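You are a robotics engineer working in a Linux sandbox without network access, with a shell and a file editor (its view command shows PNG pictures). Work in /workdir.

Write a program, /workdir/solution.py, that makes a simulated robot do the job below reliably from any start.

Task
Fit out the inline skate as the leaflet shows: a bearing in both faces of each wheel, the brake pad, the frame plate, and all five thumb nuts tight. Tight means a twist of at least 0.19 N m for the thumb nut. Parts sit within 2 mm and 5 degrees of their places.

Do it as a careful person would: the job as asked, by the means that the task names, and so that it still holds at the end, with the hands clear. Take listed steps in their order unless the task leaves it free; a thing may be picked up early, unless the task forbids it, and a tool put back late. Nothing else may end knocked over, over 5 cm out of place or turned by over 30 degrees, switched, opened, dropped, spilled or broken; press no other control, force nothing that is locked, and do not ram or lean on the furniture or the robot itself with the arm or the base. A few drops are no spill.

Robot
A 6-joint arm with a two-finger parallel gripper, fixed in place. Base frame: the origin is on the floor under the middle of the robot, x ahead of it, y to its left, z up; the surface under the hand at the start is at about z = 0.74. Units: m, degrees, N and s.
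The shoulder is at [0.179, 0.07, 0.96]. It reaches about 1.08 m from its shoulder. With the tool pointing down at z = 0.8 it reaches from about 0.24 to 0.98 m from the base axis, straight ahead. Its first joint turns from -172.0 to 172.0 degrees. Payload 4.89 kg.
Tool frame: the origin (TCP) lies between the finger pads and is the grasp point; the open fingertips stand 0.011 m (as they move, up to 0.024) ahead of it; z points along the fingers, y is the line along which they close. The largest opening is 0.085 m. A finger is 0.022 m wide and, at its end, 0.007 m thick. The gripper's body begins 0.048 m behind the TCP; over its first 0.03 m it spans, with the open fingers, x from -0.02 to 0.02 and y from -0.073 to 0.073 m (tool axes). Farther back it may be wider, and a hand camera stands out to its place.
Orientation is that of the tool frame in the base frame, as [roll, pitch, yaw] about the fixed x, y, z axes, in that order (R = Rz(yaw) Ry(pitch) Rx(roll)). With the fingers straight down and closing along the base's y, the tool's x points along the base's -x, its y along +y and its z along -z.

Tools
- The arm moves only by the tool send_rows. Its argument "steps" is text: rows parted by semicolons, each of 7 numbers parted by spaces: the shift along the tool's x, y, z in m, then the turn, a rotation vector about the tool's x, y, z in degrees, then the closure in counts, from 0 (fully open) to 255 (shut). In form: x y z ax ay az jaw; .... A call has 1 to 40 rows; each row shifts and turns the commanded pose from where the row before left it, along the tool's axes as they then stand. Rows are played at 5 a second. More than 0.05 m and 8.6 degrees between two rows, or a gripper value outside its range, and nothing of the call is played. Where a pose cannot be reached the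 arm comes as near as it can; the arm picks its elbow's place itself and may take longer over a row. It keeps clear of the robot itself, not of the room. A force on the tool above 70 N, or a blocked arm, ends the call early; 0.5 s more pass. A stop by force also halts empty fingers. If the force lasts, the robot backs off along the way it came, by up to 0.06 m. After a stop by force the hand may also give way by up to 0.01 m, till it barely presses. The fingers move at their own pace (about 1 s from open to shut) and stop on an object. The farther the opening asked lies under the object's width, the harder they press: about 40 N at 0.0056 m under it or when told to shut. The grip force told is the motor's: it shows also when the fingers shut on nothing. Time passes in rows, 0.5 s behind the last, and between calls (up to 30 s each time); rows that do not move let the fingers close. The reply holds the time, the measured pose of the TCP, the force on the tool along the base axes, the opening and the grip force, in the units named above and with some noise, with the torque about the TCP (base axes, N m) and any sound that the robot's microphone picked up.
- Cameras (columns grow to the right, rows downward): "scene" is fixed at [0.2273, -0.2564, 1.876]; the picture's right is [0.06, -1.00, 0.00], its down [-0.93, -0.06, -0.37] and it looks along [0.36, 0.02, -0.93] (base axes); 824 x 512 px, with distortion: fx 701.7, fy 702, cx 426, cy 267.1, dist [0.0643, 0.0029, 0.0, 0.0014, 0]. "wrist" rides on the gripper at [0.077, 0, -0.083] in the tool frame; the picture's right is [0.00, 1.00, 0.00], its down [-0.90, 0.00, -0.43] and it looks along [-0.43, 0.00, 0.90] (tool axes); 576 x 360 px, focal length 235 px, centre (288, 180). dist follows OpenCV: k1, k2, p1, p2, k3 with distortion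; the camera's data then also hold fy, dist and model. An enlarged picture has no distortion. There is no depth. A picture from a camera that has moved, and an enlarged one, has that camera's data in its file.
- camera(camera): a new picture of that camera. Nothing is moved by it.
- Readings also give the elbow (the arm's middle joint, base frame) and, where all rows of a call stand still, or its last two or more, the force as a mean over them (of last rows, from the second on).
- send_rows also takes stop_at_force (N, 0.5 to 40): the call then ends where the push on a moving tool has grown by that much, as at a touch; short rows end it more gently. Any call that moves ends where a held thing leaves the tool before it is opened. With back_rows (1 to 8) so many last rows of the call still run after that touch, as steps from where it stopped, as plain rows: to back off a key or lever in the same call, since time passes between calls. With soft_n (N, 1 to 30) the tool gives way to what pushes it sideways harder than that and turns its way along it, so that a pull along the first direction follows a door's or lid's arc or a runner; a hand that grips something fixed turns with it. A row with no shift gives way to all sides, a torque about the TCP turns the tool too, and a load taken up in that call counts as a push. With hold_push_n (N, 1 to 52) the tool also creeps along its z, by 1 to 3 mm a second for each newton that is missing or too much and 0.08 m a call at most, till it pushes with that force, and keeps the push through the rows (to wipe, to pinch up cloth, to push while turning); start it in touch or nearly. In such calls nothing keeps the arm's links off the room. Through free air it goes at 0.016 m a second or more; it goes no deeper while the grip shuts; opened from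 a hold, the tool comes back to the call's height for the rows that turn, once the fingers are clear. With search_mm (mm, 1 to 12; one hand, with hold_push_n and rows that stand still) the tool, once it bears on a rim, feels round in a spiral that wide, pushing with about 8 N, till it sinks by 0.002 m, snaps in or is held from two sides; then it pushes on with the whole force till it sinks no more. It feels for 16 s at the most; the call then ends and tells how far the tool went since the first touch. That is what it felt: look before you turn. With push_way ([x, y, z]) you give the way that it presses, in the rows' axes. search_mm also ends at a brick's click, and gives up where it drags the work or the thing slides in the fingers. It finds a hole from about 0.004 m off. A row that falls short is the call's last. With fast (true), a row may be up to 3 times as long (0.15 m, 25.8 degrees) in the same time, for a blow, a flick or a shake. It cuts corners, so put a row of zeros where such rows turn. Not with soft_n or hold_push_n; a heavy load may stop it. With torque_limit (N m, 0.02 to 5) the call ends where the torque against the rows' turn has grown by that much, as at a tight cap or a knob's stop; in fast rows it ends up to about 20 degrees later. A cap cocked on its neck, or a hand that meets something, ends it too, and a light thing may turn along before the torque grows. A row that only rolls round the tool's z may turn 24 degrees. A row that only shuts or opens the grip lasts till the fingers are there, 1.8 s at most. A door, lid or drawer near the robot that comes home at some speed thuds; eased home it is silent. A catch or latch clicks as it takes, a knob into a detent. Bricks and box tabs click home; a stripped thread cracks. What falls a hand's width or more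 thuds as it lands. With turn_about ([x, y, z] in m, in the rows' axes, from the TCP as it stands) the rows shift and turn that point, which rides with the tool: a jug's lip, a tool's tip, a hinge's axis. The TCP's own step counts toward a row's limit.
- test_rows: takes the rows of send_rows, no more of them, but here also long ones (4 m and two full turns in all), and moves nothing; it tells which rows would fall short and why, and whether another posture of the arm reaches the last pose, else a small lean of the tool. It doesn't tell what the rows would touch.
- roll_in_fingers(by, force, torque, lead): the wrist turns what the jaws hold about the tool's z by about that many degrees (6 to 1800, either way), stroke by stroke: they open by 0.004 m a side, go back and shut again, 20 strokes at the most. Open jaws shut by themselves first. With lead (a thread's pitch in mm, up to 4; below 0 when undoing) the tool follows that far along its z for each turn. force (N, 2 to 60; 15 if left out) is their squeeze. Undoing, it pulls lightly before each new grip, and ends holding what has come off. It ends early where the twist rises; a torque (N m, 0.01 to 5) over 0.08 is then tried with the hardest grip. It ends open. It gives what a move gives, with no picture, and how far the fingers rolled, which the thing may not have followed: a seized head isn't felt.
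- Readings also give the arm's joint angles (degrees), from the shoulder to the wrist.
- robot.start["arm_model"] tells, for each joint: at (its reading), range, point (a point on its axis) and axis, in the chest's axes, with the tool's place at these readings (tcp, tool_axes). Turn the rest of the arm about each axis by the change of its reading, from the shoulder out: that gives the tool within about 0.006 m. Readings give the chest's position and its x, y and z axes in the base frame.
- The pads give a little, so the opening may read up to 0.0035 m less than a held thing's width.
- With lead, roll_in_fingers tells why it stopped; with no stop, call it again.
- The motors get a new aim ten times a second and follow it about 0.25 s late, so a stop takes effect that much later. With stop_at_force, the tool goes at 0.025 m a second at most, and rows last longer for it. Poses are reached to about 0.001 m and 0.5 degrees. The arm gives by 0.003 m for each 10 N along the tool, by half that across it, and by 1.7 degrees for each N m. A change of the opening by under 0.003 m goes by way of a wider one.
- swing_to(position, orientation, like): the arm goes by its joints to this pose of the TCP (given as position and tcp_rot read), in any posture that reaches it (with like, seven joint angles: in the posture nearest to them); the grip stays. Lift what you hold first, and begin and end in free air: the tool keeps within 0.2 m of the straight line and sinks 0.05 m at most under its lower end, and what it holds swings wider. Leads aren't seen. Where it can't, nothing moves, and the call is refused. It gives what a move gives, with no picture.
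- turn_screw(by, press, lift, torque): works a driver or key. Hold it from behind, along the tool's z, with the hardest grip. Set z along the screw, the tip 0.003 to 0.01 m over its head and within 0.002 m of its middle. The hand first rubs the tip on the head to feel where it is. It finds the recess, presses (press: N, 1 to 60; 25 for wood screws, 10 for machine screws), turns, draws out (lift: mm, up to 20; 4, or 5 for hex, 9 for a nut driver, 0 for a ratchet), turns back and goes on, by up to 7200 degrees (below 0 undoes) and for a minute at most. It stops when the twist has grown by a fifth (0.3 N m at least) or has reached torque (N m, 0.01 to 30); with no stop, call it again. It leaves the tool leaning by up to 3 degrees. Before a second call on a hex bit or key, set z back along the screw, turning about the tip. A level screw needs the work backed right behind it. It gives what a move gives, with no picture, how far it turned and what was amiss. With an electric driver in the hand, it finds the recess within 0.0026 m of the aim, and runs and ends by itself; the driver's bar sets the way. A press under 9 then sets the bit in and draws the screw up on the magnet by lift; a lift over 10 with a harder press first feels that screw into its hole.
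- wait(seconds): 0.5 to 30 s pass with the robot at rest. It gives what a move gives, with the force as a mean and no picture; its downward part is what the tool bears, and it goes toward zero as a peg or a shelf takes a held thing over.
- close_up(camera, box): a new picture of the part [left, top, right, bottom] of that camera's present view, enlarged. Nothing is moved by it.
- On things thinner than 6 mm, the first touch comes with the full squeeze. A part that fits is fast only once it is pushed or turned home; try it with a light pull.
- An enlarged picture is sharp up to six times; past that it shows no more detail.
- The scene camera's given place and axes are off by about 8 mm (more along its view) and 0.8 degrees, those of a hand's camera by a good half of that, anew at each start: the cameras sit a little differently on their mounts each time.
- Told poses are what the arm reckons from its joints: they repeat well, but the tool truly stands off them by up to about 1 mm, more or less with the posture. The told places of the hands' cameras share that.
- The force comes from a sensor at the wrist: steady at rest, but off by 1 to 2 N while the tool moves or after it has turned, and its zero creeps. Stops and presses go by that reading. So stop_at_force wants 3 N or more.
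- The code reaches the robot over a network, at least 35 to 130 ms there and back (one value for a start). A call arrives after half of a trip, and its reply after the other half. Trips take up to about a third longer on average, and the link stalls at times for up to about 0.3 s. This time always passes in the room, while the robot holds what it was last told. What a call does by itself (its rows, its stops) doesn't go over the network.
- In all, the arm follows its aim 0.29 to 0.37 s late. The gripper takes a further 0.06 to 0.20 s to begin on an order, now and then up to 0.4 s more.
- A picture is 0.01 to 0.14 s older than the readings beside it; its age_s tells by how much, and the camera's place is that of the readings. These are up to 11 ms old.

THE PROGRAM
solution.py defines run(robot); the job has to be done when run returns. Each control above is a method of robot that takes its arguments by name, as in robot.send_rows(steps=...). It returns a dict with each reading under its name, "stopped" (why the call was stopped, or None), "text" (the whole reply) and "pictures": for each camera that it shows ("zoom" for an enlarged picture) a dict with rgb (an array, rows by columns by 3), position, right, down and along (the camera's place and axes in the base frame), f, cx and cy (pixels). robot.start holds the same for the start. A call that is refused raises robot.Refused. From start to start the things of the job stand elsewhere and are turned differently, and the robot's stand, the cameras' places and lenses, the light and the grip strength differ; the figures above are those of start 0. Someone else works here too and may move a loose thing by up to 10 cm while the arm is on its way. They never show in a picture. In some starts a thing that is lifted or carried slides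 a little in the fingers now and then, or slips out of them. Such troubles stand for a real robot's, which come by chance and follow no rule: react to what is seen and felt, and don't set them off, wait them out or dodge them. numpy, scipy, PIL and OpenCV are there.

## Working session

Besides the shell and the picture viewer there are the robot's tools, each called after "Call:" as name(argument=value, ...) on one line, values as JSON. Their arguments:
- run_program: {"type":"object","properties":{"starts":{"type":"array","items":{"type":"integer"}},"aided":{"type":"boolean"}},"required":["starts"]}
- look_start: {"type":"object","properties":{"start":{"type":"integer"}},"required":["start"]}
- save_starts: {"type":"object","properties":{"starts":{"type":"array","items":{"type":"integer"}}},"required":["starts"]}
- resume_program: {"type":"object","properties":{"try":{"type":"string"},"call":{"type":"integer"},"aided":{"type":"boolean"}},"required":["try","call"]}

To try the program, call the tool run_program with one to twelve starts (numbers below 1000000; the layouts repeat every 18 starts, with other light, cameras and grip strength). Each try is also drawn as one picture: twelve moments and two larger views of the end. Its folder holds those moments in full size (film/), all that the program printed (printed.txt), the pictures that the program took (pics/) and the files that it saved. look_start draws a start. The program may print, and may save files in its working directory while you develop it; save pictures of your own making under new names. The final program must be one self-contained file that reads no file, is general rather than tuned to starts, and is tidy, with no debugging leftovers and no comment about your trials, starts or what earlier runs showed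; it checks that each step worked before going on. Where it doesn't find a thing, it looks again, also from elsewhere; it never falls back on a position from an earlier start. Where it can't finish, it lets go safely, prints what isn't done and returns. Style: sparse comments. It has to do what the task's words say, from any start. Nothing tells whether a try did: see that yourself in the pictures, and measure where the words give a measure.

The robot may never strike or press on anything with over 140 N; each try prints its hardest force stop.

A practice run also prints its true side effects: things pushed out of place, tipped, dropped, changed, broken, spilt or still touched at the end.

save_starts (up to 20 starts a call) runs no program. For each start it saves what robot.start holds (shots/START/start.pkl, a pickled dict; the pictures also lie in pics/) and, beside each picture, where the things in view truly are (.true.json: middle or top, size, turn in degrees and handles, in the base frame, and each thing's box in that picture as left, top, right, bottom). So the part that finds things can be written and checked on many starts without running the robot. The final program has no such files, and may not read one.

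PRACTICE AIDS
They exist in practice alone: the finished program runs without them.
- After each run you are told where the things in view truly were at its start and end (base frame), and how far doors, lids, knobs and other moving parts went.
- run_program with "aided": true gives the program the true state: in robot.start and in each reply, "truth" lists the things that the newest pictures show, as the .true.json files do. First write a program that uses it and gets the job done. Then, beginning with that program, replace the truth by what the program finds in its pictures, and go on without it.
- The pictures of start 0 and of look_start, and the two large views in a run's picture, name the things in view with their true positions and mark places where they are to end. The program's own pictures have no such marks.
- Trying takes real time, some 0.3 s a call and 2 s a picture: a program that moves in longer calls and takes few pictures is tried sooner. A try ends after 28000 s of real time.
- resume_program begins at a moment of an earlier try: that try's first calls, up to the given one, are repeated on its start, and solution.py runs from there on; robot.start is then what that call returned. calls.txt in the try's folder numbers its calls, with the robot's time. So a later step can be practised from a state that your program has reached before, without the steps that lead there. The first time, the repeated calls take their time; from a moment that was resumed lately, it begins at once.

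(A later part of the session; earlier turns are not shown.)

View /workdir/view/m0.png

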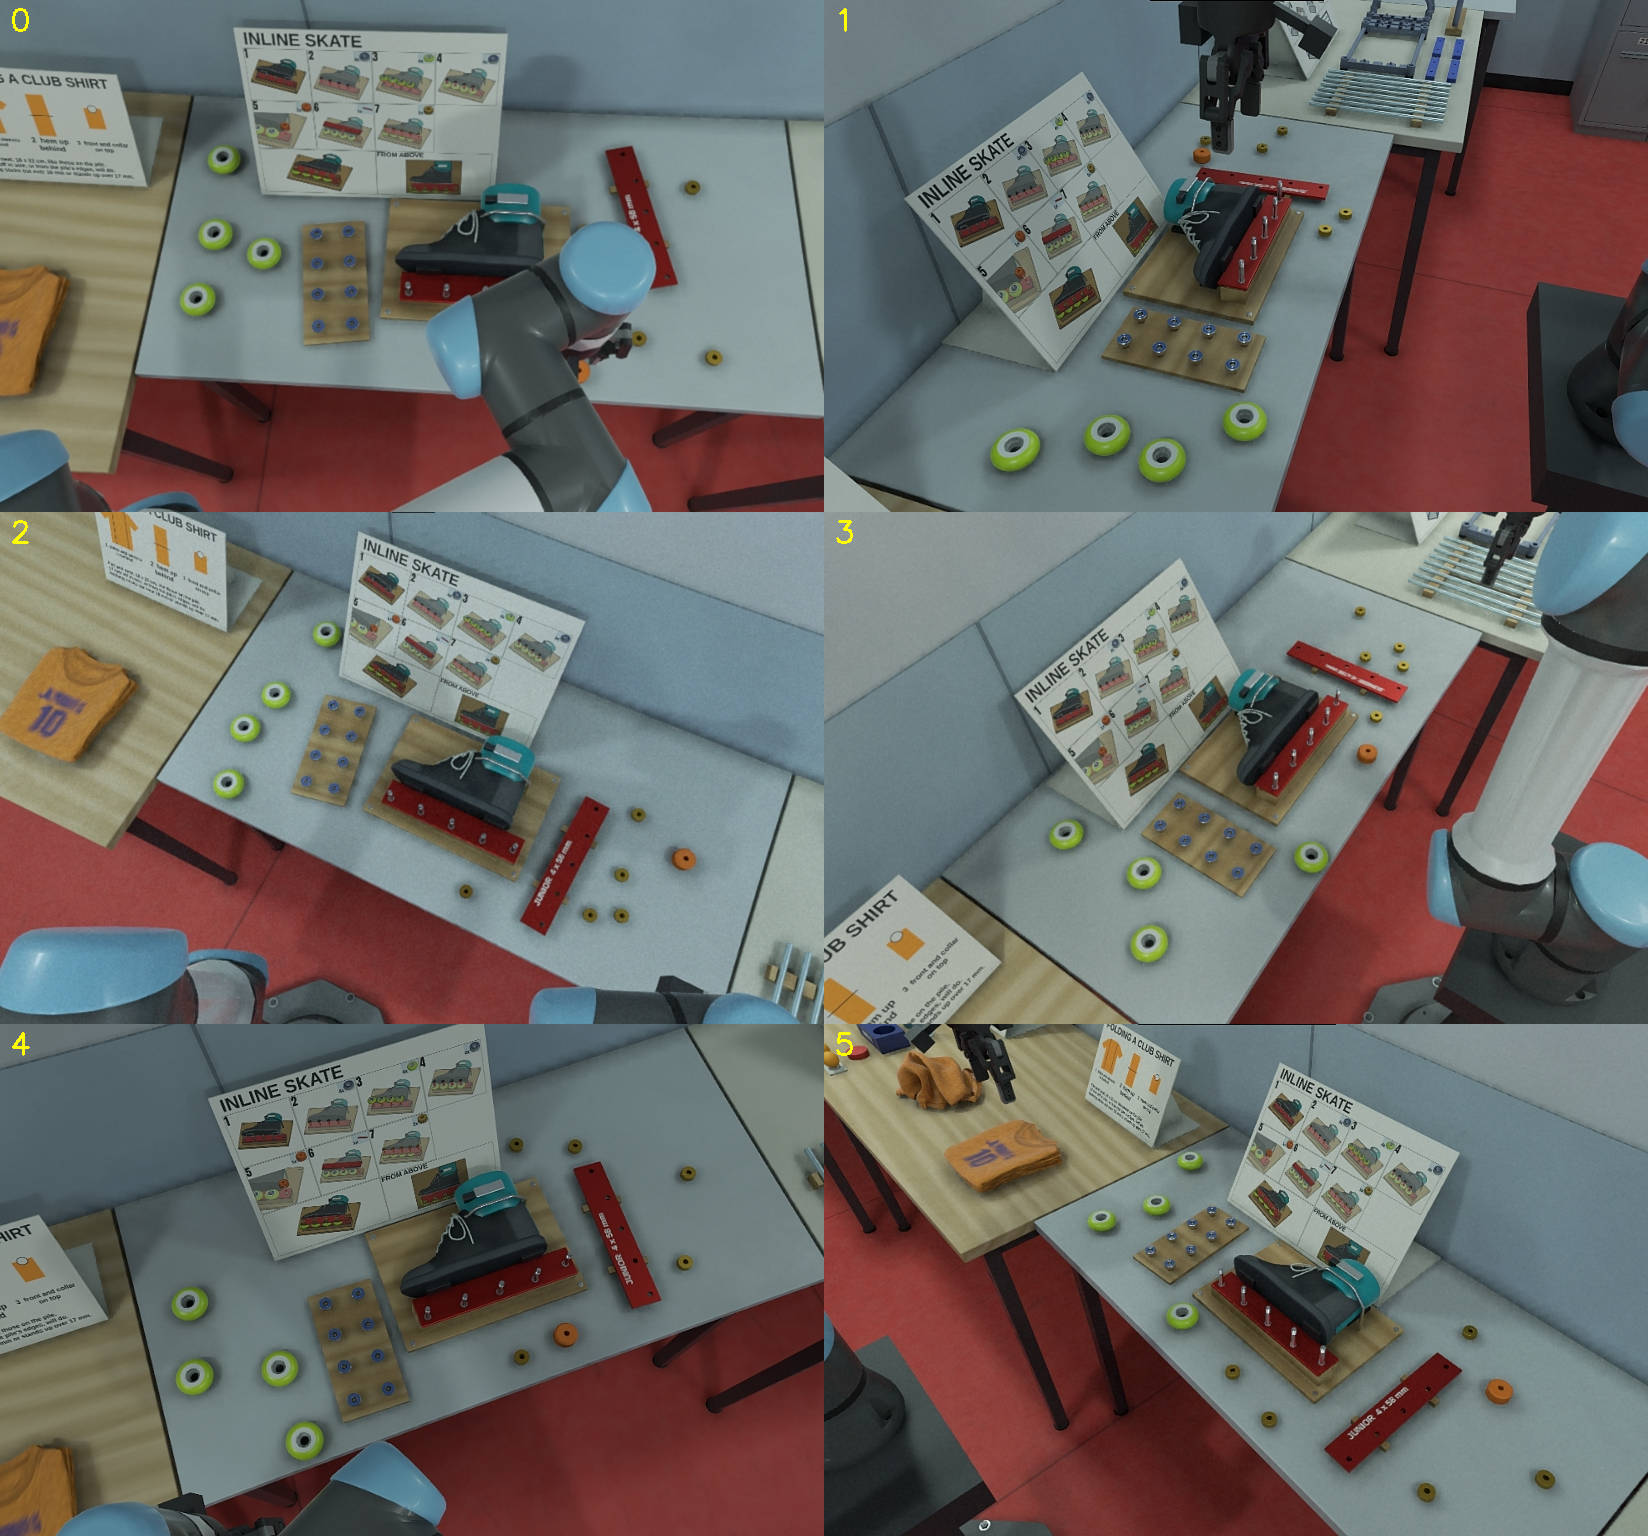

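View /workdir/view/m1.png

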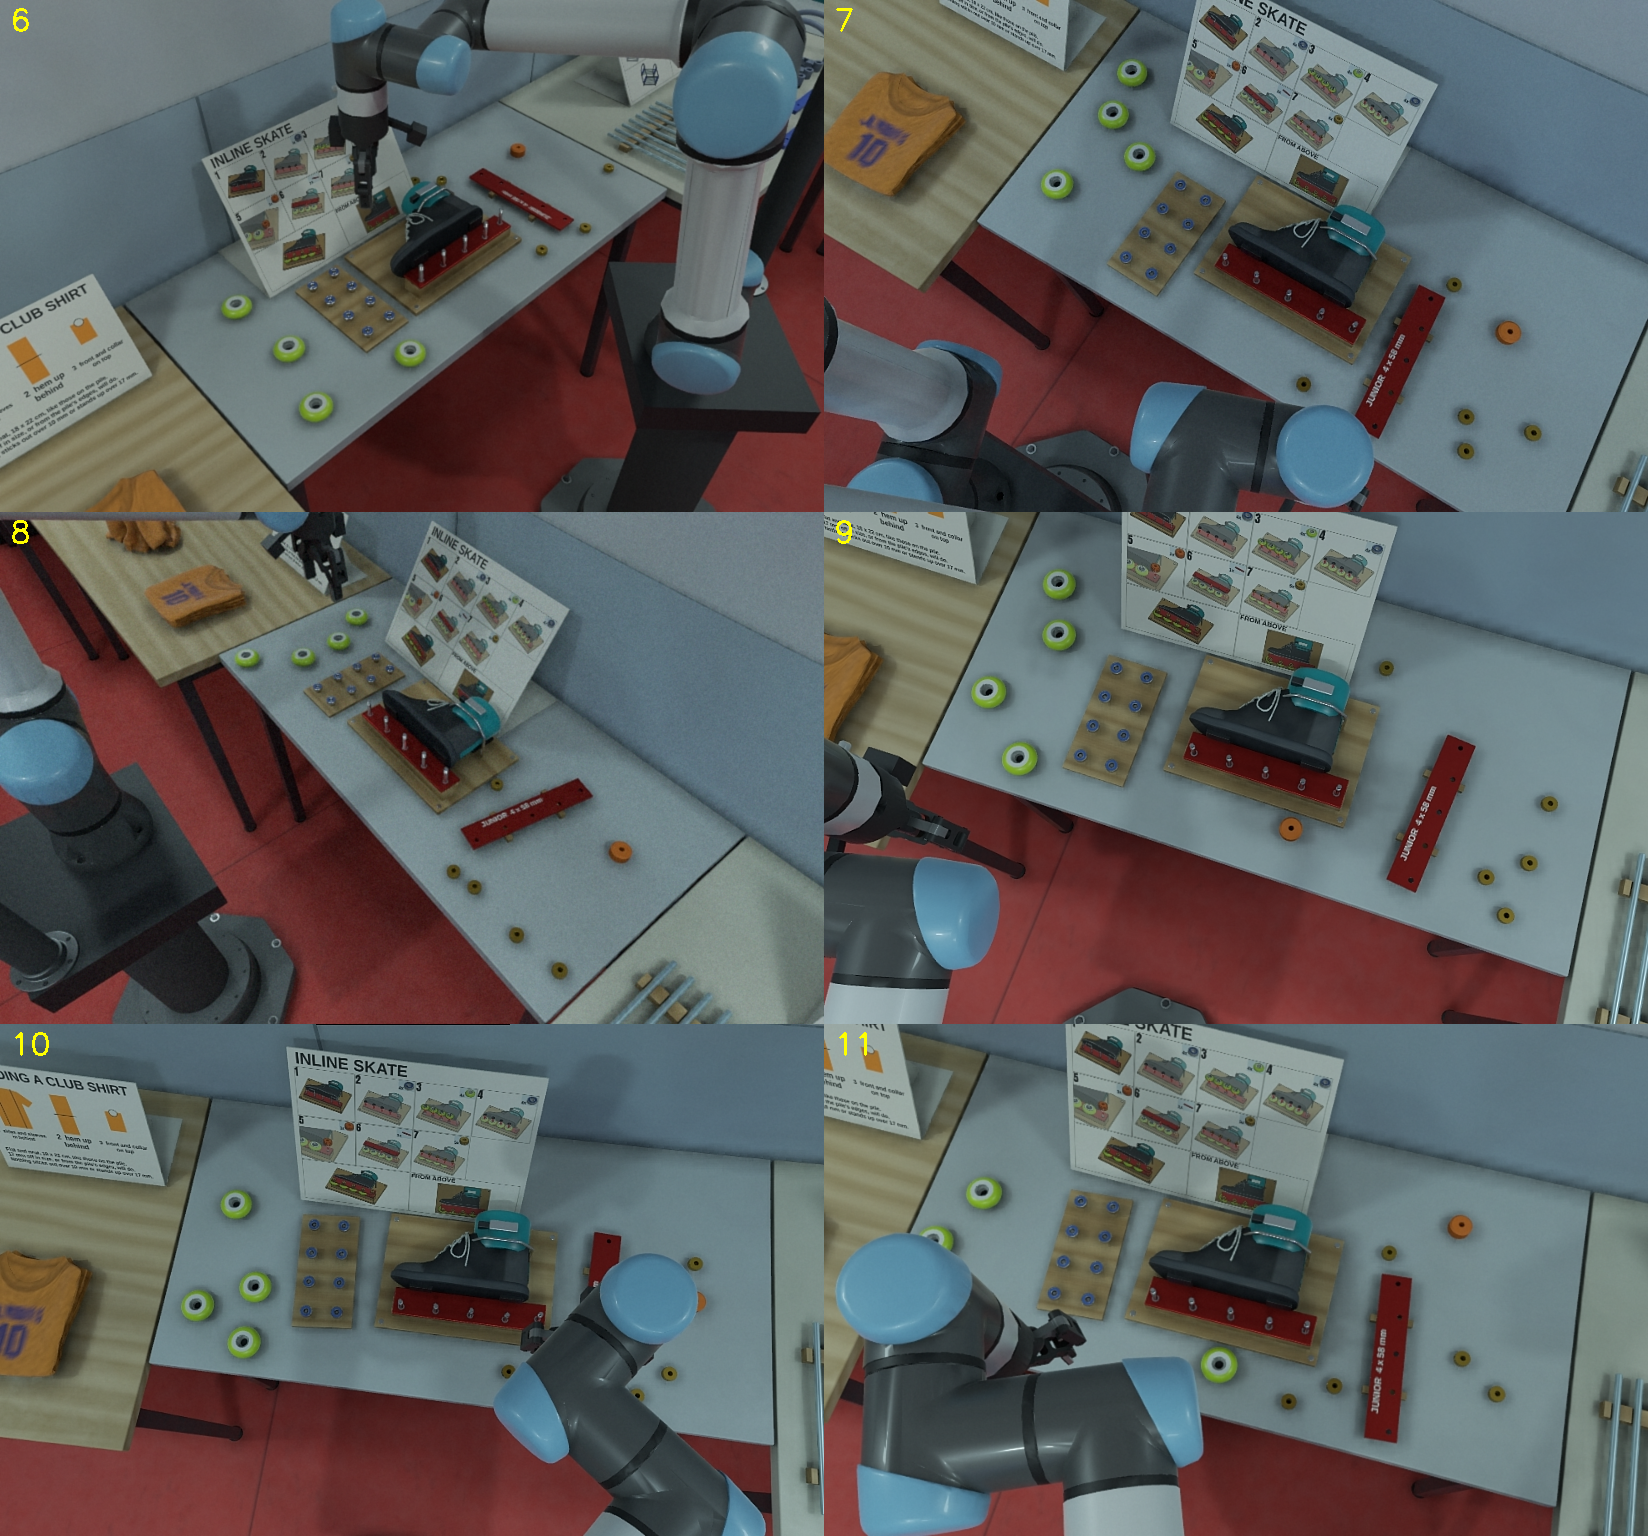

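View /workdir/view/m2.png

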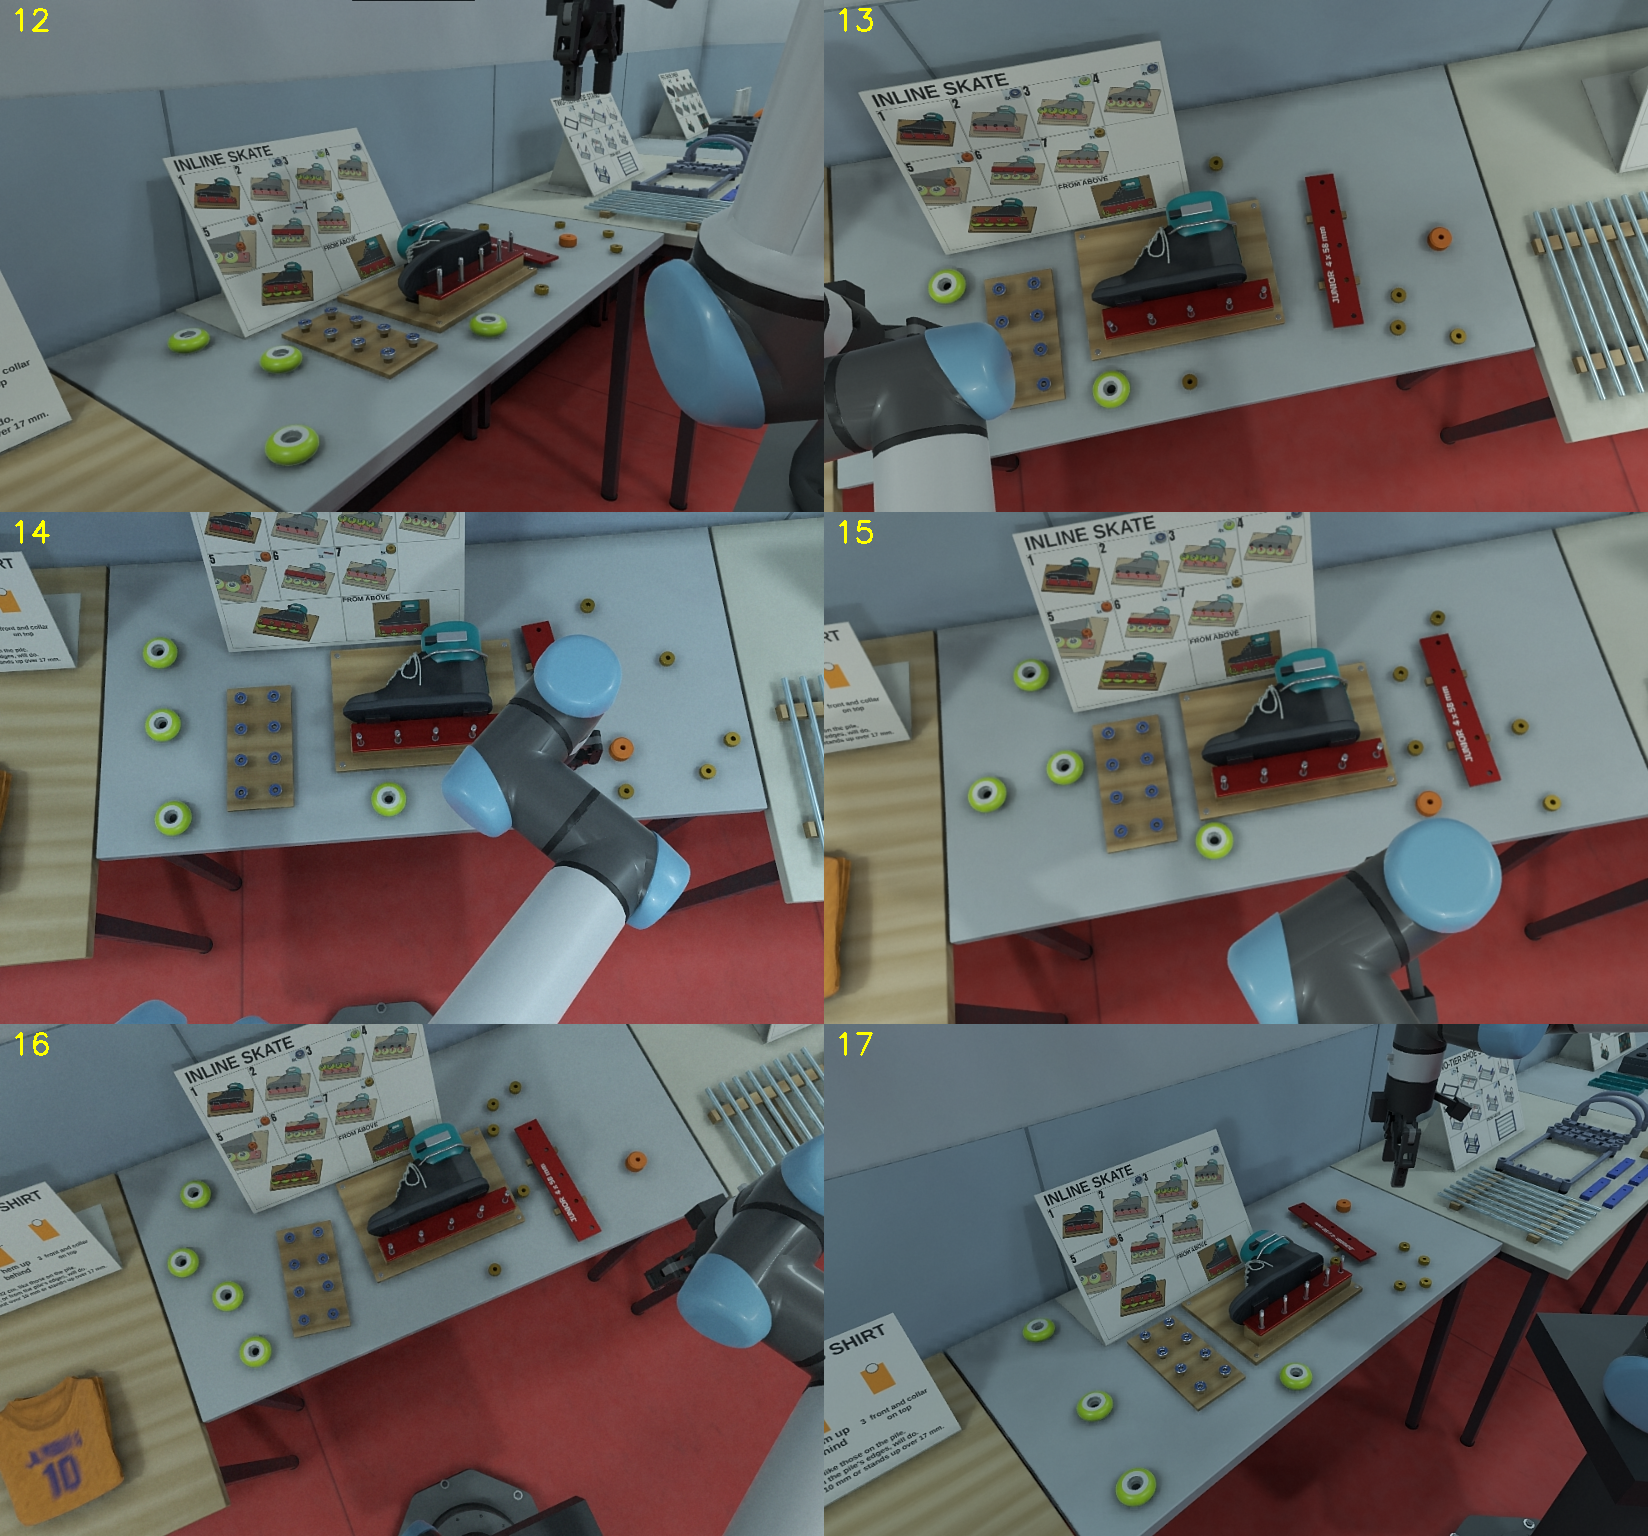

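```bash
cd /workdir; python3 -c "
import json
for s in range(18):
    th={}
    for c in ['scene','wrist']:
        for t in json.load(open(f'shots/{s}/pics/000_{c}.true.json'))['things']:
            th[(t['name'],tuple(t.get('centre',t.get('top',[]))))]=t
    out={}
    for (n,c),t in th.items(): out.setdefault(n,[]).append(t)
    print(s)
    for n,l in out.items():
        if n=='ball bearing': print('  ',n,len(l),l[0]['centre'],l[0]['yaw'])
        else: print('  ',n,[t['centre'] for t in l], l[0]['yaw'] if 'plate' in n else '', l[0]['size'] if s<2 else '')
"
cat > solution.py <<'E'
import numpy as np
def run(robot):
    robot.close_up(camera='scene', box=[230,20,520,200])
    robot.close_up(camera='scene', box=[235,45,375,132])
    robot.close_up(camera='scene', box=[370,45,510,132])
    robot.close_up(camera='scene', box=[240,95,380,182])
    robot.close_up(camera='scene', box=[370,110,510,197])
    r=robot.close_up(camera='scene', box=[280,210,420,350])
    print(r)
    print(robot.start.get('truth'))
E
```

```text
0
   ball bearing 8 [0.541, -0.04, 0.76] -82.0
   skate wheel [[0.851, 0.171, 0.751], [0.58, 0.171, 0.751], [0.67, 0.071, 0.751], [0.701, 0.162, 0.751]]  [0.058, 0.058, 0.022]
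   brake pad [[0.492, -0.468, 0.751]]  [0.038, 0.036, 0.022]
   outer frame plate [[0.778, -0.58, 0.755]] 14.0 [0.272, 0.05, 0.006]
   thumb nut [[0.507, -0.371, 0.747], [0.84, -0.677, 0.747]]  [0.025, 0.025, 0.014]
1
   ball bearing 8 [0.562, 0.064, 0.76] -89.0
   skate wheel [[0.518, 0.142, 0.751], [0.596, 0.229, 0.751], [0.679, 0.217, 0.751], [0.777, 0.272, 0.751]]  [0.058, 0.058, 0.022]
   brake pad [[0.832, -0.499, 0.751]]  [0.038, 0.036, 0.022]
   outer frame plate [[0.673, -0.425, 0.755]] 4.0 [0.272, 0.05, 0.006]
   thumb nut [[0.719, -0.579, 0.747], [0.852, -0.572, 0.747]]  [0.025, 0.025, 0.014]
2
   ball bearing 8 [0.566, 0.181, 0.76] -79.0
   skate wheel [[0.5, 0.317, 0.751], [0.614, 0.35, 0.751], [0.705, 0.332, 0.751], [0.876, 0.307, 0.751]]  
   brake pad [[0.737, -0.519, 0.751]]  
   outer frame plate [[0.636, -0.328, 0.755]] -5.0 
   thumb nut [[0.509, -0.184, 0.747], [0.592, -0.452, 0.747]]  
3
   ball bearing 8 [0.516, 0.133, 0.76] -90.0
   skate wheel [[0.566, 0.307, 0.751], [0.431, 0.033, 0.751], [0.653, 0.218, 0.751], [0.816, 0.235, 0.751]]  
   brake pad [[0.455, -0.226, 0.751]]  
   outer frame plate [[0.6, -0.405, 0.755]] 0.0 
   thumb nut [[0.67, -0.608, 0.747], [0.484, -0.326, 0.747]]  
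4
   ball bearing 8 [0.619, 0.166, 0.76] -92.0
   skate wheel [[0.587, 0.258, 0.751], [0.868, 0.371, 0.751], [0.71, 0.263, 0.751], [0.745, 0.393, 0.751]]  
   brake pad [[0.604, -0.191, 0.751]]  
   outer frame plate [[0.741, -0.344, 0.755]] -3.0 
   thumb nut [[0.802, -0.514, 0.747], [0.652, -0.43, 0.747]]  
5
   ball bearing 8 [0.62, 0.046, 0.76] -85.0
   skate wheel [[0.603, 0.197, 0.751], [0.568, -0.124, 0.751], [0.87, 0.242, 0.751], [0.718, 0.163, 0.751]]  
   brake pad [[0.849, -0.591, 0.751]]  
   outer frame plate [[0.7, -0.505, 0.755]] 0.0 
   thumb nut [[0.92, -0.487, 0.747], [0.627, -0.621, 0.747]]  
6
   ball bearing 8 [0.638, -0.053, 0.76] -134.0
   skate wheel [[0.716, 0.111, 0.751], [0.783, -0.016, 0.751], [0.556, -0.011, 0.751], [0.903, -0.119, 0.751]]  
   brake pad [[0.308, -0.666, 0.751]]  
   outer frame plate [[0.318, -0.472, 0.755]] -44.0 
   thumb nut [[0.283, -0.302, 0.747], [0.091, -0.601, 0.747]]  
7
   ball bearing 8 [0.526, 0.025, 0.76] -92.0
   skate wheel [[0.582, 0.218, 0.751], [0.757, 0.212, 0.751], [0.708, 0.119, 0.751], [0.853, 0.233, 0.751]]  
   brake pad [[0.75, -0.611, 0.751]]  
   outer frame plate [[0.613, -0.472, 0.755]] 2.0 
   thumb nut [[0.493, -0.355, 0.747], [0.534, -0.631, 0.747]]  
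8
   ball bearing 8 [0.569, 0.132, 0.76] -89.0
   skate wheel [[0.604, 0.254, 0.751], [0.495, 0.336, 0.751], [0.798, 0.306, 0.751], [0.706, 0.252, 0.751]]  
   brake pad [[0.771, -0.587, 0.751]]  
   outer frame plate [[0.7, -0.421, 0.755]] -12.0 
   thumb nut [[0.506, -0.426, 0.747], [0.515, -0.472, 0.747]]  
9
   ball bearing 8 [0.593, 0.198, 0.76] -90.0
   skate wheel [[0.558, 0.297, 0.751], [0.653, 0.394, 0.751], [0.792, 0.321, 0.751], [0.886, 0.358, 0.751]]  
   brake pad [[0.585, -0.177, 0.751]]  
   outer frame plate [[0.686, -0.389, 0.755]] -7.0 
   thumb nut [[0.76, -0.569, 0.747], [0.653, -0.559, 0.747]]  
10
   ball bearing 8 [0.676, 0.186, 0.76] -85.0
   skate wheel [[0.663, 0.387, 0.751], [0.712, 0.29, 0.751], [0.607, 0.289, 0.751], [0.869, 0.358, 0.751]]  
   brake pad [[0.785, -0.512, 0.751]]  
   outer frame plate [[0.76, -0.345, 0.755]] -3.0 
   thumb nut [[0.614, -0.192, 0.747], [0.648, -0.474, 0.747]]  
11
   ball bearing 8 [0.78, -0.103, 0.76] -131.0
   skate wheel [[0.543, -0.275, 0.751], [0.845, 0.037, 0.751], [0.965, 0.028, 0.751], [1.009, -0.078, 0.751]]  
   brake pad [[0.544, -0.748, 0.751]]  
   outer frame plate [[0.419, -0.516, 0.755]] -40.0 
   thumb nut [[0.565, -0.619, 0.747], [0.437, -0.34, 0.747]]  
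12
   ball bearing 8 [0.616, -0.017, 0.76] -90.0
   skate wheel [[0.577, 0.191, 0.751], [0.56, -0.19, 0.751], [0.901, 0.108, 0.751], [0.74, 0.069, 0.751]]  
   brake pad [[0.643, -0.652, 0.751]]  
   outer frame plate [[0.743, -0.535, 0.755]] -12.0 
   thumb nut [[0.54, -0.665, 0.747], [0.562, -0.373, 0.747]]  
13
   ball bearing 8 [0.541, 0.141, 0.76] -91.0
   skate wheel [[0.591, 0.237, 0.751], [0.513, -0.015, 0.751], [0.583, 0.34, 0.751], [0.734, 0.224, 0.751]]  
   brake pad [[0.657, -0.599, 0.751]]  
   outer frame plate [[0.675, -0.416, 0.755]] -3.0 
   thumb nut [[0.489, -0.582, 0.747], [0.871, -0.251, 0.747]]  
14
   ball bearing 8 [0.587, 0.166, 0.76] -90.0
   skate wheel [[0.555, 0.279, 0.751], [0.72, 0.3, 0.751], [0.56, -0.076, 0.751], [0.856, 0.307, 0.751]]  
   brake pad [[0.617, -0.476, 0.751]]  
   outer frame plate [[0.728, -0.377, 0.755]] 8.0 
   thumb nut [[0.779, -0.583, 0.747], [0.568, -0.614, 0.747]]  
15
   ball bearing 8 [0.566, -0.017, 0.76] -90.0
   skate wheel [[0.692, 0.06, 0.751], [0.528, -0.157, 0.751], [0.869, 0.1, 0.751], [0.669, 0.185, 0.751]]  
   brake pad [[0.525, -0.498, 0.751]]  
   outer frame plate [[0.676, -0.589, 0.755]] 2.0 
   thumb nut [[0.85, -0.603, 0.747], [0.621, -0.504, 0.747]]  
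16
   ball bearing 8 [0.649, 0.116, 0.76] -101.0
   skate wheel [[0.632, 0.222, 0.751], [0.755, 0.234, 0.751], [0.853, 0.291, 0.751], [0.979, 0.224, 0.751]]  
   brake pad [[0.688, -0.617, 0.751]]  
   outer frame plate [[0.718, -0.454, 0.755]] 2.0 
   thumb nut [[0.597, -0.26, 0.747], [0.941, -0.469, 0.747]]  
17
   ball bearing 8 [0.785, -0.04, 0.76] -136.0
   skate wheel [[0.617, -0.08, 0.751], [0.862, 0.143, 0.751], [0.959, -0.002, 0.751], [1.111, -0.18, 0.751]]  
   brake pad [[0.47, -0.673, 0.751]]  
   outer frame plate [[0.517, -0.552, 0.755]] -54.0 
   thumb nut [[0.382, -0.349, 0.747], [0.513, -0.431, 0.747]]  
```

Call:
run_program(starts=[0], aided=true)

```text
start 0: the program ran to its end; ended at 0 s after 6 calls; force stops 0; side effects: none; picture: runs/003_start0/film.png
truly, at the start (base frame, m): ball bearing middle [0.541, -0.04, 0.76], turned -82.0 degrees; ball bearing middle [0.549, -0.096, 0.76], turned -82.0 degrees; ball bearing middle [0.596, -0.033, 0.76], turned -82.0 degrees; ball bearing middle [0.604, -0.088, 0.76], turned -82.0 degrees; ball bearing middle [0.652, -0.025, 0.76], turned -82.0 degrees; ball bearing middle [0.66, -0.08, 0.76], turned -82.0 degrees; ball bearing middle [0.707, -0.017, 0.76], turned -82.0 degrees; ball bearing middle [0.715, -0.073, 0.76], turned -82.0 degrees; skate wheel middle [0.851, 0.171, 0.751], turned -152.0 degrees; skate wheel middle [0.58, 0.171, 0.751], turned 70.0 degrees; skate wheel middle [0.67, 0.071, 0.751], turned -60.0 degrees; skate wheel middle [0.701, 0.162, 0.751], turned -7.0 degrees; brake pad middle [0.492, -0.468, 0.751], turned 2.0 degrees; outer frame plate middle [0.778, -0.58, 0.755], turned 14.0 degrees; thumb nut middle [0.507, -0.371, 0.747], turned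 -39.0 degrees; thumb nut middle [0.84, -0.677, 0.747], turned 168.0 degrees
truly, at the end (base frame, m): ball bearing middle [0.541, -0.04, 0.76], turned -82.0 degrees; ball bearing middle [0.549, -0.096, 0.76], turned -82.0 degrees; ball bearing middle [0.596, -0.033, 0.76], turned -82.0 degrees; ball bearing middle [0.604, -0.088, 0.76], turned -82.0 degrees; ball bearing middle [0.652, -0.025, 0.76], turned -82.0 degrees; ball bearing middle [0.66, -0.08, 0.76], turned -82.0 degrees; ball bearing middle [0.707, -0.017, 0.76], turned -82.0 degrees; ball bearing middle [0.715, -0.073, 0.76], turned -82.0 degrees; skate wheel middle [0.851, 0.171, 0.751], turned -152.0 degrees; skate wheel middle [0.58, 0.171, 0.751], turned 70.0 degrees; skate wheel middle [0.67, 0.071, 0.751], turned -60.0 degrees; skate wheel middle [0.701, 0.162, 0.751], turned -7.0 degrees; brake pad middle [0.492, -0.468, 0.751], turned 2.0 degrees; outer frame plate middle [0.778, -0.58, 0.755], turned 14.0 degrees; thumb nut middle [0.507, -0.371, 0.747], turned -39.0 degrees; thumb nut middle [0.84, -0.677, 0.747], turned 168.0 degrees
       [[105, 119, 119],
        [106, 120, 121],
        [106, 120, 121],
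        ...,
        [ 90, 138, 160],
        [ 90, 139, 160],
        [ 90, 138, 159]]], shape=(511, 824, 3), dtype=uint8)}}}
[{'name': 'ball bearing', 'centre': [0.541, -0.04, 0.76], 'size': [0.022, 0.021, 0.007], 'yaw': -82.0, 'tilt': 0, 'foot_top_z': [0.757, 0.764]}, {'name': 'ball bearing', 'centre': [0.549, -0.096, 0.76], 'size': [0.022, 0.021, 0.007], 'yaw': -82.0, 'tilt': 0, 'foot_top_z': [0.757, 0.764]}, {'name': 'ball bearing', 'centre': [0.596, -0.033, 0.76], 'size': [0.022, 0.021, 0.007], 'yaw': -82.0, 'tilt': 0, 'foot_top_z': [0.757, 0.764]}, {'name': 'ball bearing', 'centre': [0.604, -0.088, 0.76], 'size': [0.022, 0.021, 0.007], 'yaw': -82.0, 'tilt': 0, 'foot_top_z': [0.757, 0.764]}, {'name': 'ball bearing', 'centre': [0.652, -0.025, 0.76], 'size': [0.022, 0.021, 0.007], 'yaw': -82.0, 'tilt': 0, 'foot_top_z': [0.757, 0.764]}, {'name': 'ball bearing', 'centre': [0.66, -0.08, 0.76], 'size': [0.022, 0.021, 0.007], 'yaw': -82.0, 'tilt': 0, 'foot_top_z': [0.757, 0.764]}, {'name': 'ball bearing', 'centre': [0.707, -0.017, 0.76], 'size': [0.022, 0.021, 0.007], 'yaw': -82.0, 'tilt': 0, 'foot_top_z': [0.757, 0.764]}, {'name': 'ball bearing', 'centre': [0.715, -0.073, 0.76], 'size': [0.022, 0.021, 0.007], 'yaw': -82.0, 'tilt': 0, 'foot_top_z': [0.757, 0.764]}, {'name': 'skate wheel', 'centre': [0.851, 0.171, 0.751], 'size': [0.058, 0.058, 0.022], 'yaw': -152.0, 'tilt': 0, 'foot_top_z': [0.74, 0.762]}, {'name': 'skate wheel', 'centre': [0.58, 0.171, 0.751], 'size': [0.058, 0.058, 0.022], 'yaw': 70.0, 'tilt': 0, 'foot_top_z': [0.74, 0.762]}, {'name': 'skate wheel', 'centre': [0.67, 0.071, 0.751], 'size': [0.058, 0.058, 0.022], 'yaw': -60.0, 'tilt': 0, 'foot_top_z': [0.74, 0.762]}, {'name': 'skate wheel', 'centre': [0.701, 0.162, 0.751], 'size': [0.058, 0.058, 0.022], 'yaw':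 -7.0, 'tilt': 0, 'foot_top_z': [0.74, 0.762]}, {'name': 'brake pad', 'centre': [0.492, -0.468, 0.751], 'size': [0.038, 0.036, 0.022], 'yaw': 2.0, 'tilt': 0, 'foot_top_z': [0.74, 0.762]}, {'name': 'outer frame plate', 'centre': [0.778, -0.58, 0.755], 'size': [0.272, 0.05, 0.006], 'yaw': 14.0, 'tilt': 0, 'foot_top_z': [0.752, 0.758]}, {'name': 'thumb nut', 'centre': [0.507, -0.371, 0.747], 'size': [0.025, 0.025, 0.014], 'yaw': -39.0, 'tilt': 0, 'foot_top_z': [0.74, 0.754]}, {'name': 'thumb nut', 'centre': [0.84, -0.677, 0.747], 'size': [0.025, 0.025, 0.014], 'yaw': 168.0, 'tilt': 0, 'foot_top_z': [0.74, 0.754]}]
```

```bash
cd /workdir; ls runs/003_start0 runs/003_start0/pics runs/003_start0/film; cat runs/003_start0/calls.txt; head -c 2500 runs/003_start0/printed.txt; python3 -c "
from PIL import Image
import glob,numpy as np,cv2
f=sorted(glob.glob('runs/003_start0/pics/*zoom*.png'))
ims=[cv2.resize(np.array(Image.open(x).convert('RGB')),(824,512)) for x in f]
Image.fromarray(np.vstack([np.hstack(ims[i*2:i*2+2]) for i in range(3)])).save('view/a.png')
"
```

```text
runs/003_start0:
calls.txt
film
film.png
pics
printed.txt
solution.py

runs/003_start0/film:
00_0s.png
01_0s.png
02_0s.png
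03_0s.png
04_0s.png
05_0s.png
06_0s.png
07_0s.png
08_0s.png
09_0s.png
10_0s.png
11_0s.png

runs/003_start0/pics:
000_scene.json
000_scene.png
000_wrist.json
000_wrist.png
001_zoom.json
001_zoom.png
002_zoom.json
002_zoom.png
003_zoom.json
003_zoom.png
004_zoom.json
004_zoom.png
005_zoom.json
005_zoom.png
006_zoom.json
006_zoom.png
1 0.0 s close_up
2 0.1 s close_up
3 0.2 s close_up
4 0.2 s close_up
5 0.3 s close_up
6 0.4 s close_up
{'stopped': None, 'text': '3.65 times; it has an f, cx and cy of its own', '3.65 times; it has an f, cx and cy of its own': '', 'truth': [{'name': 'ball bearing', 'centre': [0.541, -0.04, 0.76], 'size': [0.022, 0.021, 0.007], 'yaw': -82.0, 'tilt': 0, 'foot_top_z': [0.757, 0.764]}, {'name': 'ball bearing', 'centre': [0.549, -0.096, 0.76], 'size': [0.022, 0.021, 0.007], 'yaw': -82.0, 'tilt': 0, 'foot_top_z': [0.757, 0.764]}, {'name': 'ball bearing', 'centre': [0.596, -0.033, 0.76], 'size': [0.022, 0.021, 0.007], 'yaw': -82.0, 'tilt': 0, 'foot_top_z': [0.757, 0.764]}, {'name': 'ball bearing', 'centre': [0.604, -0.088, 0.76], 'size': [0.022, 0.021, 0.007], 'yaw': -82.0, 'tilt': 0, 'foot_top_z': [0.757, 0.764]}, {'name': 'ball bearing', 'centre': [0.652, -0.025, 0.76], 'size': [0.022, 0.021, 0.007], 'yaw': -82.0, 'tilt': 0, 'foot_top_z': [0.757, 0.764]}, {'name': 'ball bearing', 'centre': [0.66, -0.08, 0.76], 'size': [0.022, 0.021, 0.007], 'yaw': -82.0, 'tilt': 0, 'foot_top_z': [0.757, 0.764]}, {'name': 'ball bearing', 'centre': [0.707, -0.017, 0.76], 'size': [0.022, 0.021, 0.007], 'yaw': -82.0, 'tilt': 0, 'foot_top_z': [0.757, 0.764]}, {'name': 'ball bearing', 'centre': [0.715, -0.073, 0.76], 'size': [0.022, 0.021, 0.007], 'yaw': -82.0, 'tilt': 0, 'foot_top_z': [0.757, 0.764]}, {'name': 'skate wheel', 'centre': [0.851, 0.171, 0.751], 'size': [0.058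, 0.058, 0.022], 'yaw': -152.0, 'tilt': 0, 'foot_top_z': [0.74, 0.762]}, {'name': 'skate wheel', 'centre': [0.58, 0.171, 0.751], 'size': [0.058, 0.058, 0.022], 'yaw': 70.0, 'tilt': 0, 'foot_top_z': [0.74, 0.762]}, {'name': 'skate wheel', 'centre': [0.67, 0.071, 0.751], 'size': [0.058, 0.058, 0.022], 'yaw': -60.0, 'tilt': 0, 'foot_top_z': [0.74, 0.762]}, {'name': 'skate wheel', 'centre': [0.701, 0.162, 0.751], 'size': [0.058, 0.058, 0.022], 'yaw': -7.0, 'tilt': 0, 'foot_top_z': [0.74, 0.762]}, {'name': 'brake pad', 'centre': [0.492, -0.468, 0.751], 'size': [0.038, 0.036, 0.022], 'yaw': 2.0, 'tilt': 0, 'foot_top_z': [0.74, 0.762]}, {'name': 'outer frame plate', 'centre': [0.778, -0.58, 0.755], 'size': [0.272, 0.05, 0.006], 'yaw': 14.0, 'tilt': 0, 'foot_top_z': [0.752, 0.758]}, {'name': 'thumb nut', 'centre': [0.507, -0.371, 0.747], 'size': [0.025, 0.025, 0.014], 'yaw': -39.0, 'tilt': 0, 'foot_top_z': [0.74, 0.754]}, {'name': 'thumb nut', 'centre': [0.84, -0.677, 0.747], 'size': [0.025, 0.025, 0.014], 'yaw': 168.0, 'tilt': 0, 'foot_top_z': [0.74, 0.754]}], 'pictures': {'zoom': {'position': array([ 0.2273, -0.2564,  1.87
```

View /workdir/view/a.png

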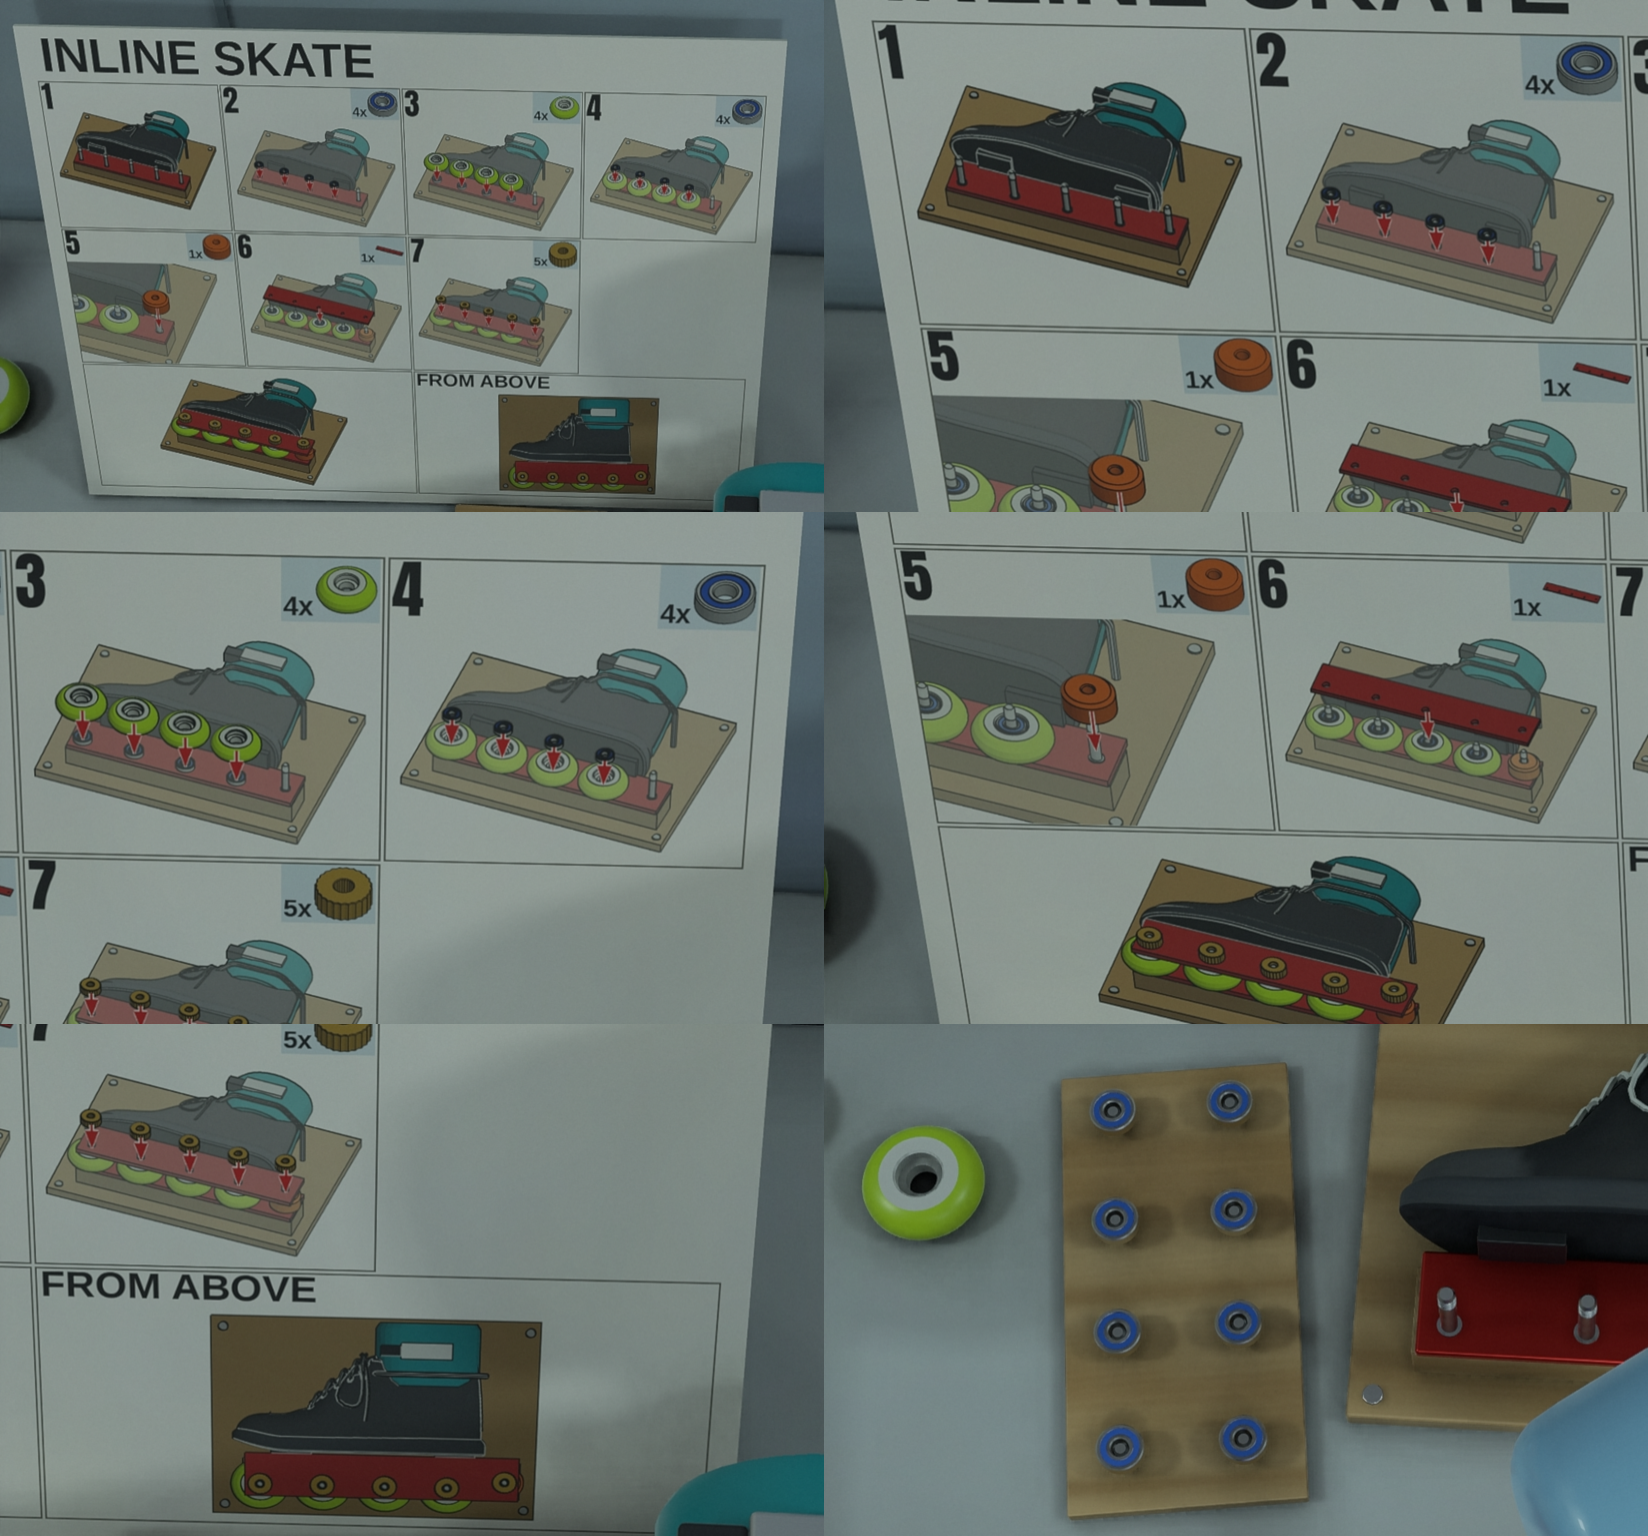

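```bash
cd /workdir; cat > lib0.py <<'E'
import numpy as np, pickle
from scipy.spatial.transform import Rotation as Rot
def rot_of(r): return Rot.from_euler('xyz', r['tcp_rot'], degrees=True).as_matrix()
def down(yaw):
    return Rot.from_euler('xyz',[180,0,180+yaw],degrees=True).as_matrix()
class Arm:
    def __init__(s, robot):
        s.robot=robot; s.r=robot.start; s.jaw=0
        s.p=np.array(s.r['position']); s.R=rot_of(s.r); s.shots=[]
    def take(s,r):
        s.r=r; return r
    def meas(s): return np.array(s.r['position']), rot_of(s.r)
    def sync(s): s.p,s.R=s.meas()
    def rows(s,p,R=None,jaw=None,step=0.045,n=None):
        R=s.R if R is None else R
        if jaw is not None: s.jaw=jaw
        p=np.array(p,float)
        rv=Rot.from_matrix(s.R.T@R).as_rotvec()
        n=n or int(max(1,np.ceil(np.linalg.norm(p-s.p)/step),np.ceil(np.degrees(np.linalg.norm(rv))/8.3)))
        out=[];Rc=s.R
        for i in range(n):
            d=Rc.T@(p-s.p)/n
            out.append(' '.join('%.6f'%v for v in [*d,*np.degrees(rv/n)])+' %d'%s.jaw)
            Rc=Rc@Rot.from_rotvec(rv/n).as_matrix()
        s.p,s.R=p,R
        return out
    def send(s,rows,**k):
        r=s.take(s.robot.send_rows(steps='; '.join(rows),**k))
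        return r
    def go(s,p,R=None,jaw=None,step=0.045,n=None,**k):
        r=s.send(s.rows(p,R,jaw,step,n),**k)
        s.show('go')
        return r
    def show(s,tag=''):
        r=s.r;p,R=s.meas()
        print(tag,'t',r['time_s'],'pos',r['position'],'err mm',np.round((p-s.p)*1000,1),'deg',np.round(np.degrees(Rot.from_matrix(R@s.R.T).as_rotvec()),2),'F',r['wrist_force'],'M',r['moment'],'open',r['opening'],r['gripper_force'],'stop',r['stopped'],'pics',list(r.get('pictures',{})))
    def pic(s,box=None,cam='wrist'):
        r=s.robot.camera(camera=cam) if box is None else s.robot.close_up(camera=cam,box=[int(b) for b in box])
        c=list(r['pictures'].values())[0]
        s.shots.append(dict(c,tcp=s.meas(),truth=r.get('truth')))
        return c
    def dump(s,name='shots.pkl'):
        pickle.dump(s.shots,open(name,'wb'))
E
cat > body.py <<'E'
def run(robot):
    import os,sys
    print(os.getcwd(), sys.path)
    a=Arm(robot)
    # skate in start 14: near x .66, y -.12
    r=a.go([0.66,-0.12,1.05],down(0)); print(r['text'])
    r=robot.camera(camera='wrist'); print(r['text'], r.keys())
    a.pic()
    a.go([0.66,-0.12,0.92],down(0))
    a.pic()
    a.pic([96,60,480,300])
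    r=a.go([0.66,-0.12,0.92],down(0)); print(r['text'])
    r=robot.wait(seconds=1); print(r['text'])
    a.go([0.62,-0.02,0.88],down(0))
    a.pic()
    a.pic([192,120,384,240])
    a.go([0.62,-0.25,0.88],down(0))
    a.pic()
    a.go([0.66,-0.12,0.95],down(0))
    a.go([0.66,-0.12,0.95],down(90))
    a.pic()
    a.go([0.66,-0.12,0.95],down(0))
    a.go([0.66,-0.12,0.95],down(-90))
    a.pic()
    a.dump()
E
cat lib0.py body.py > solution.py
```

```text
(no output)
```

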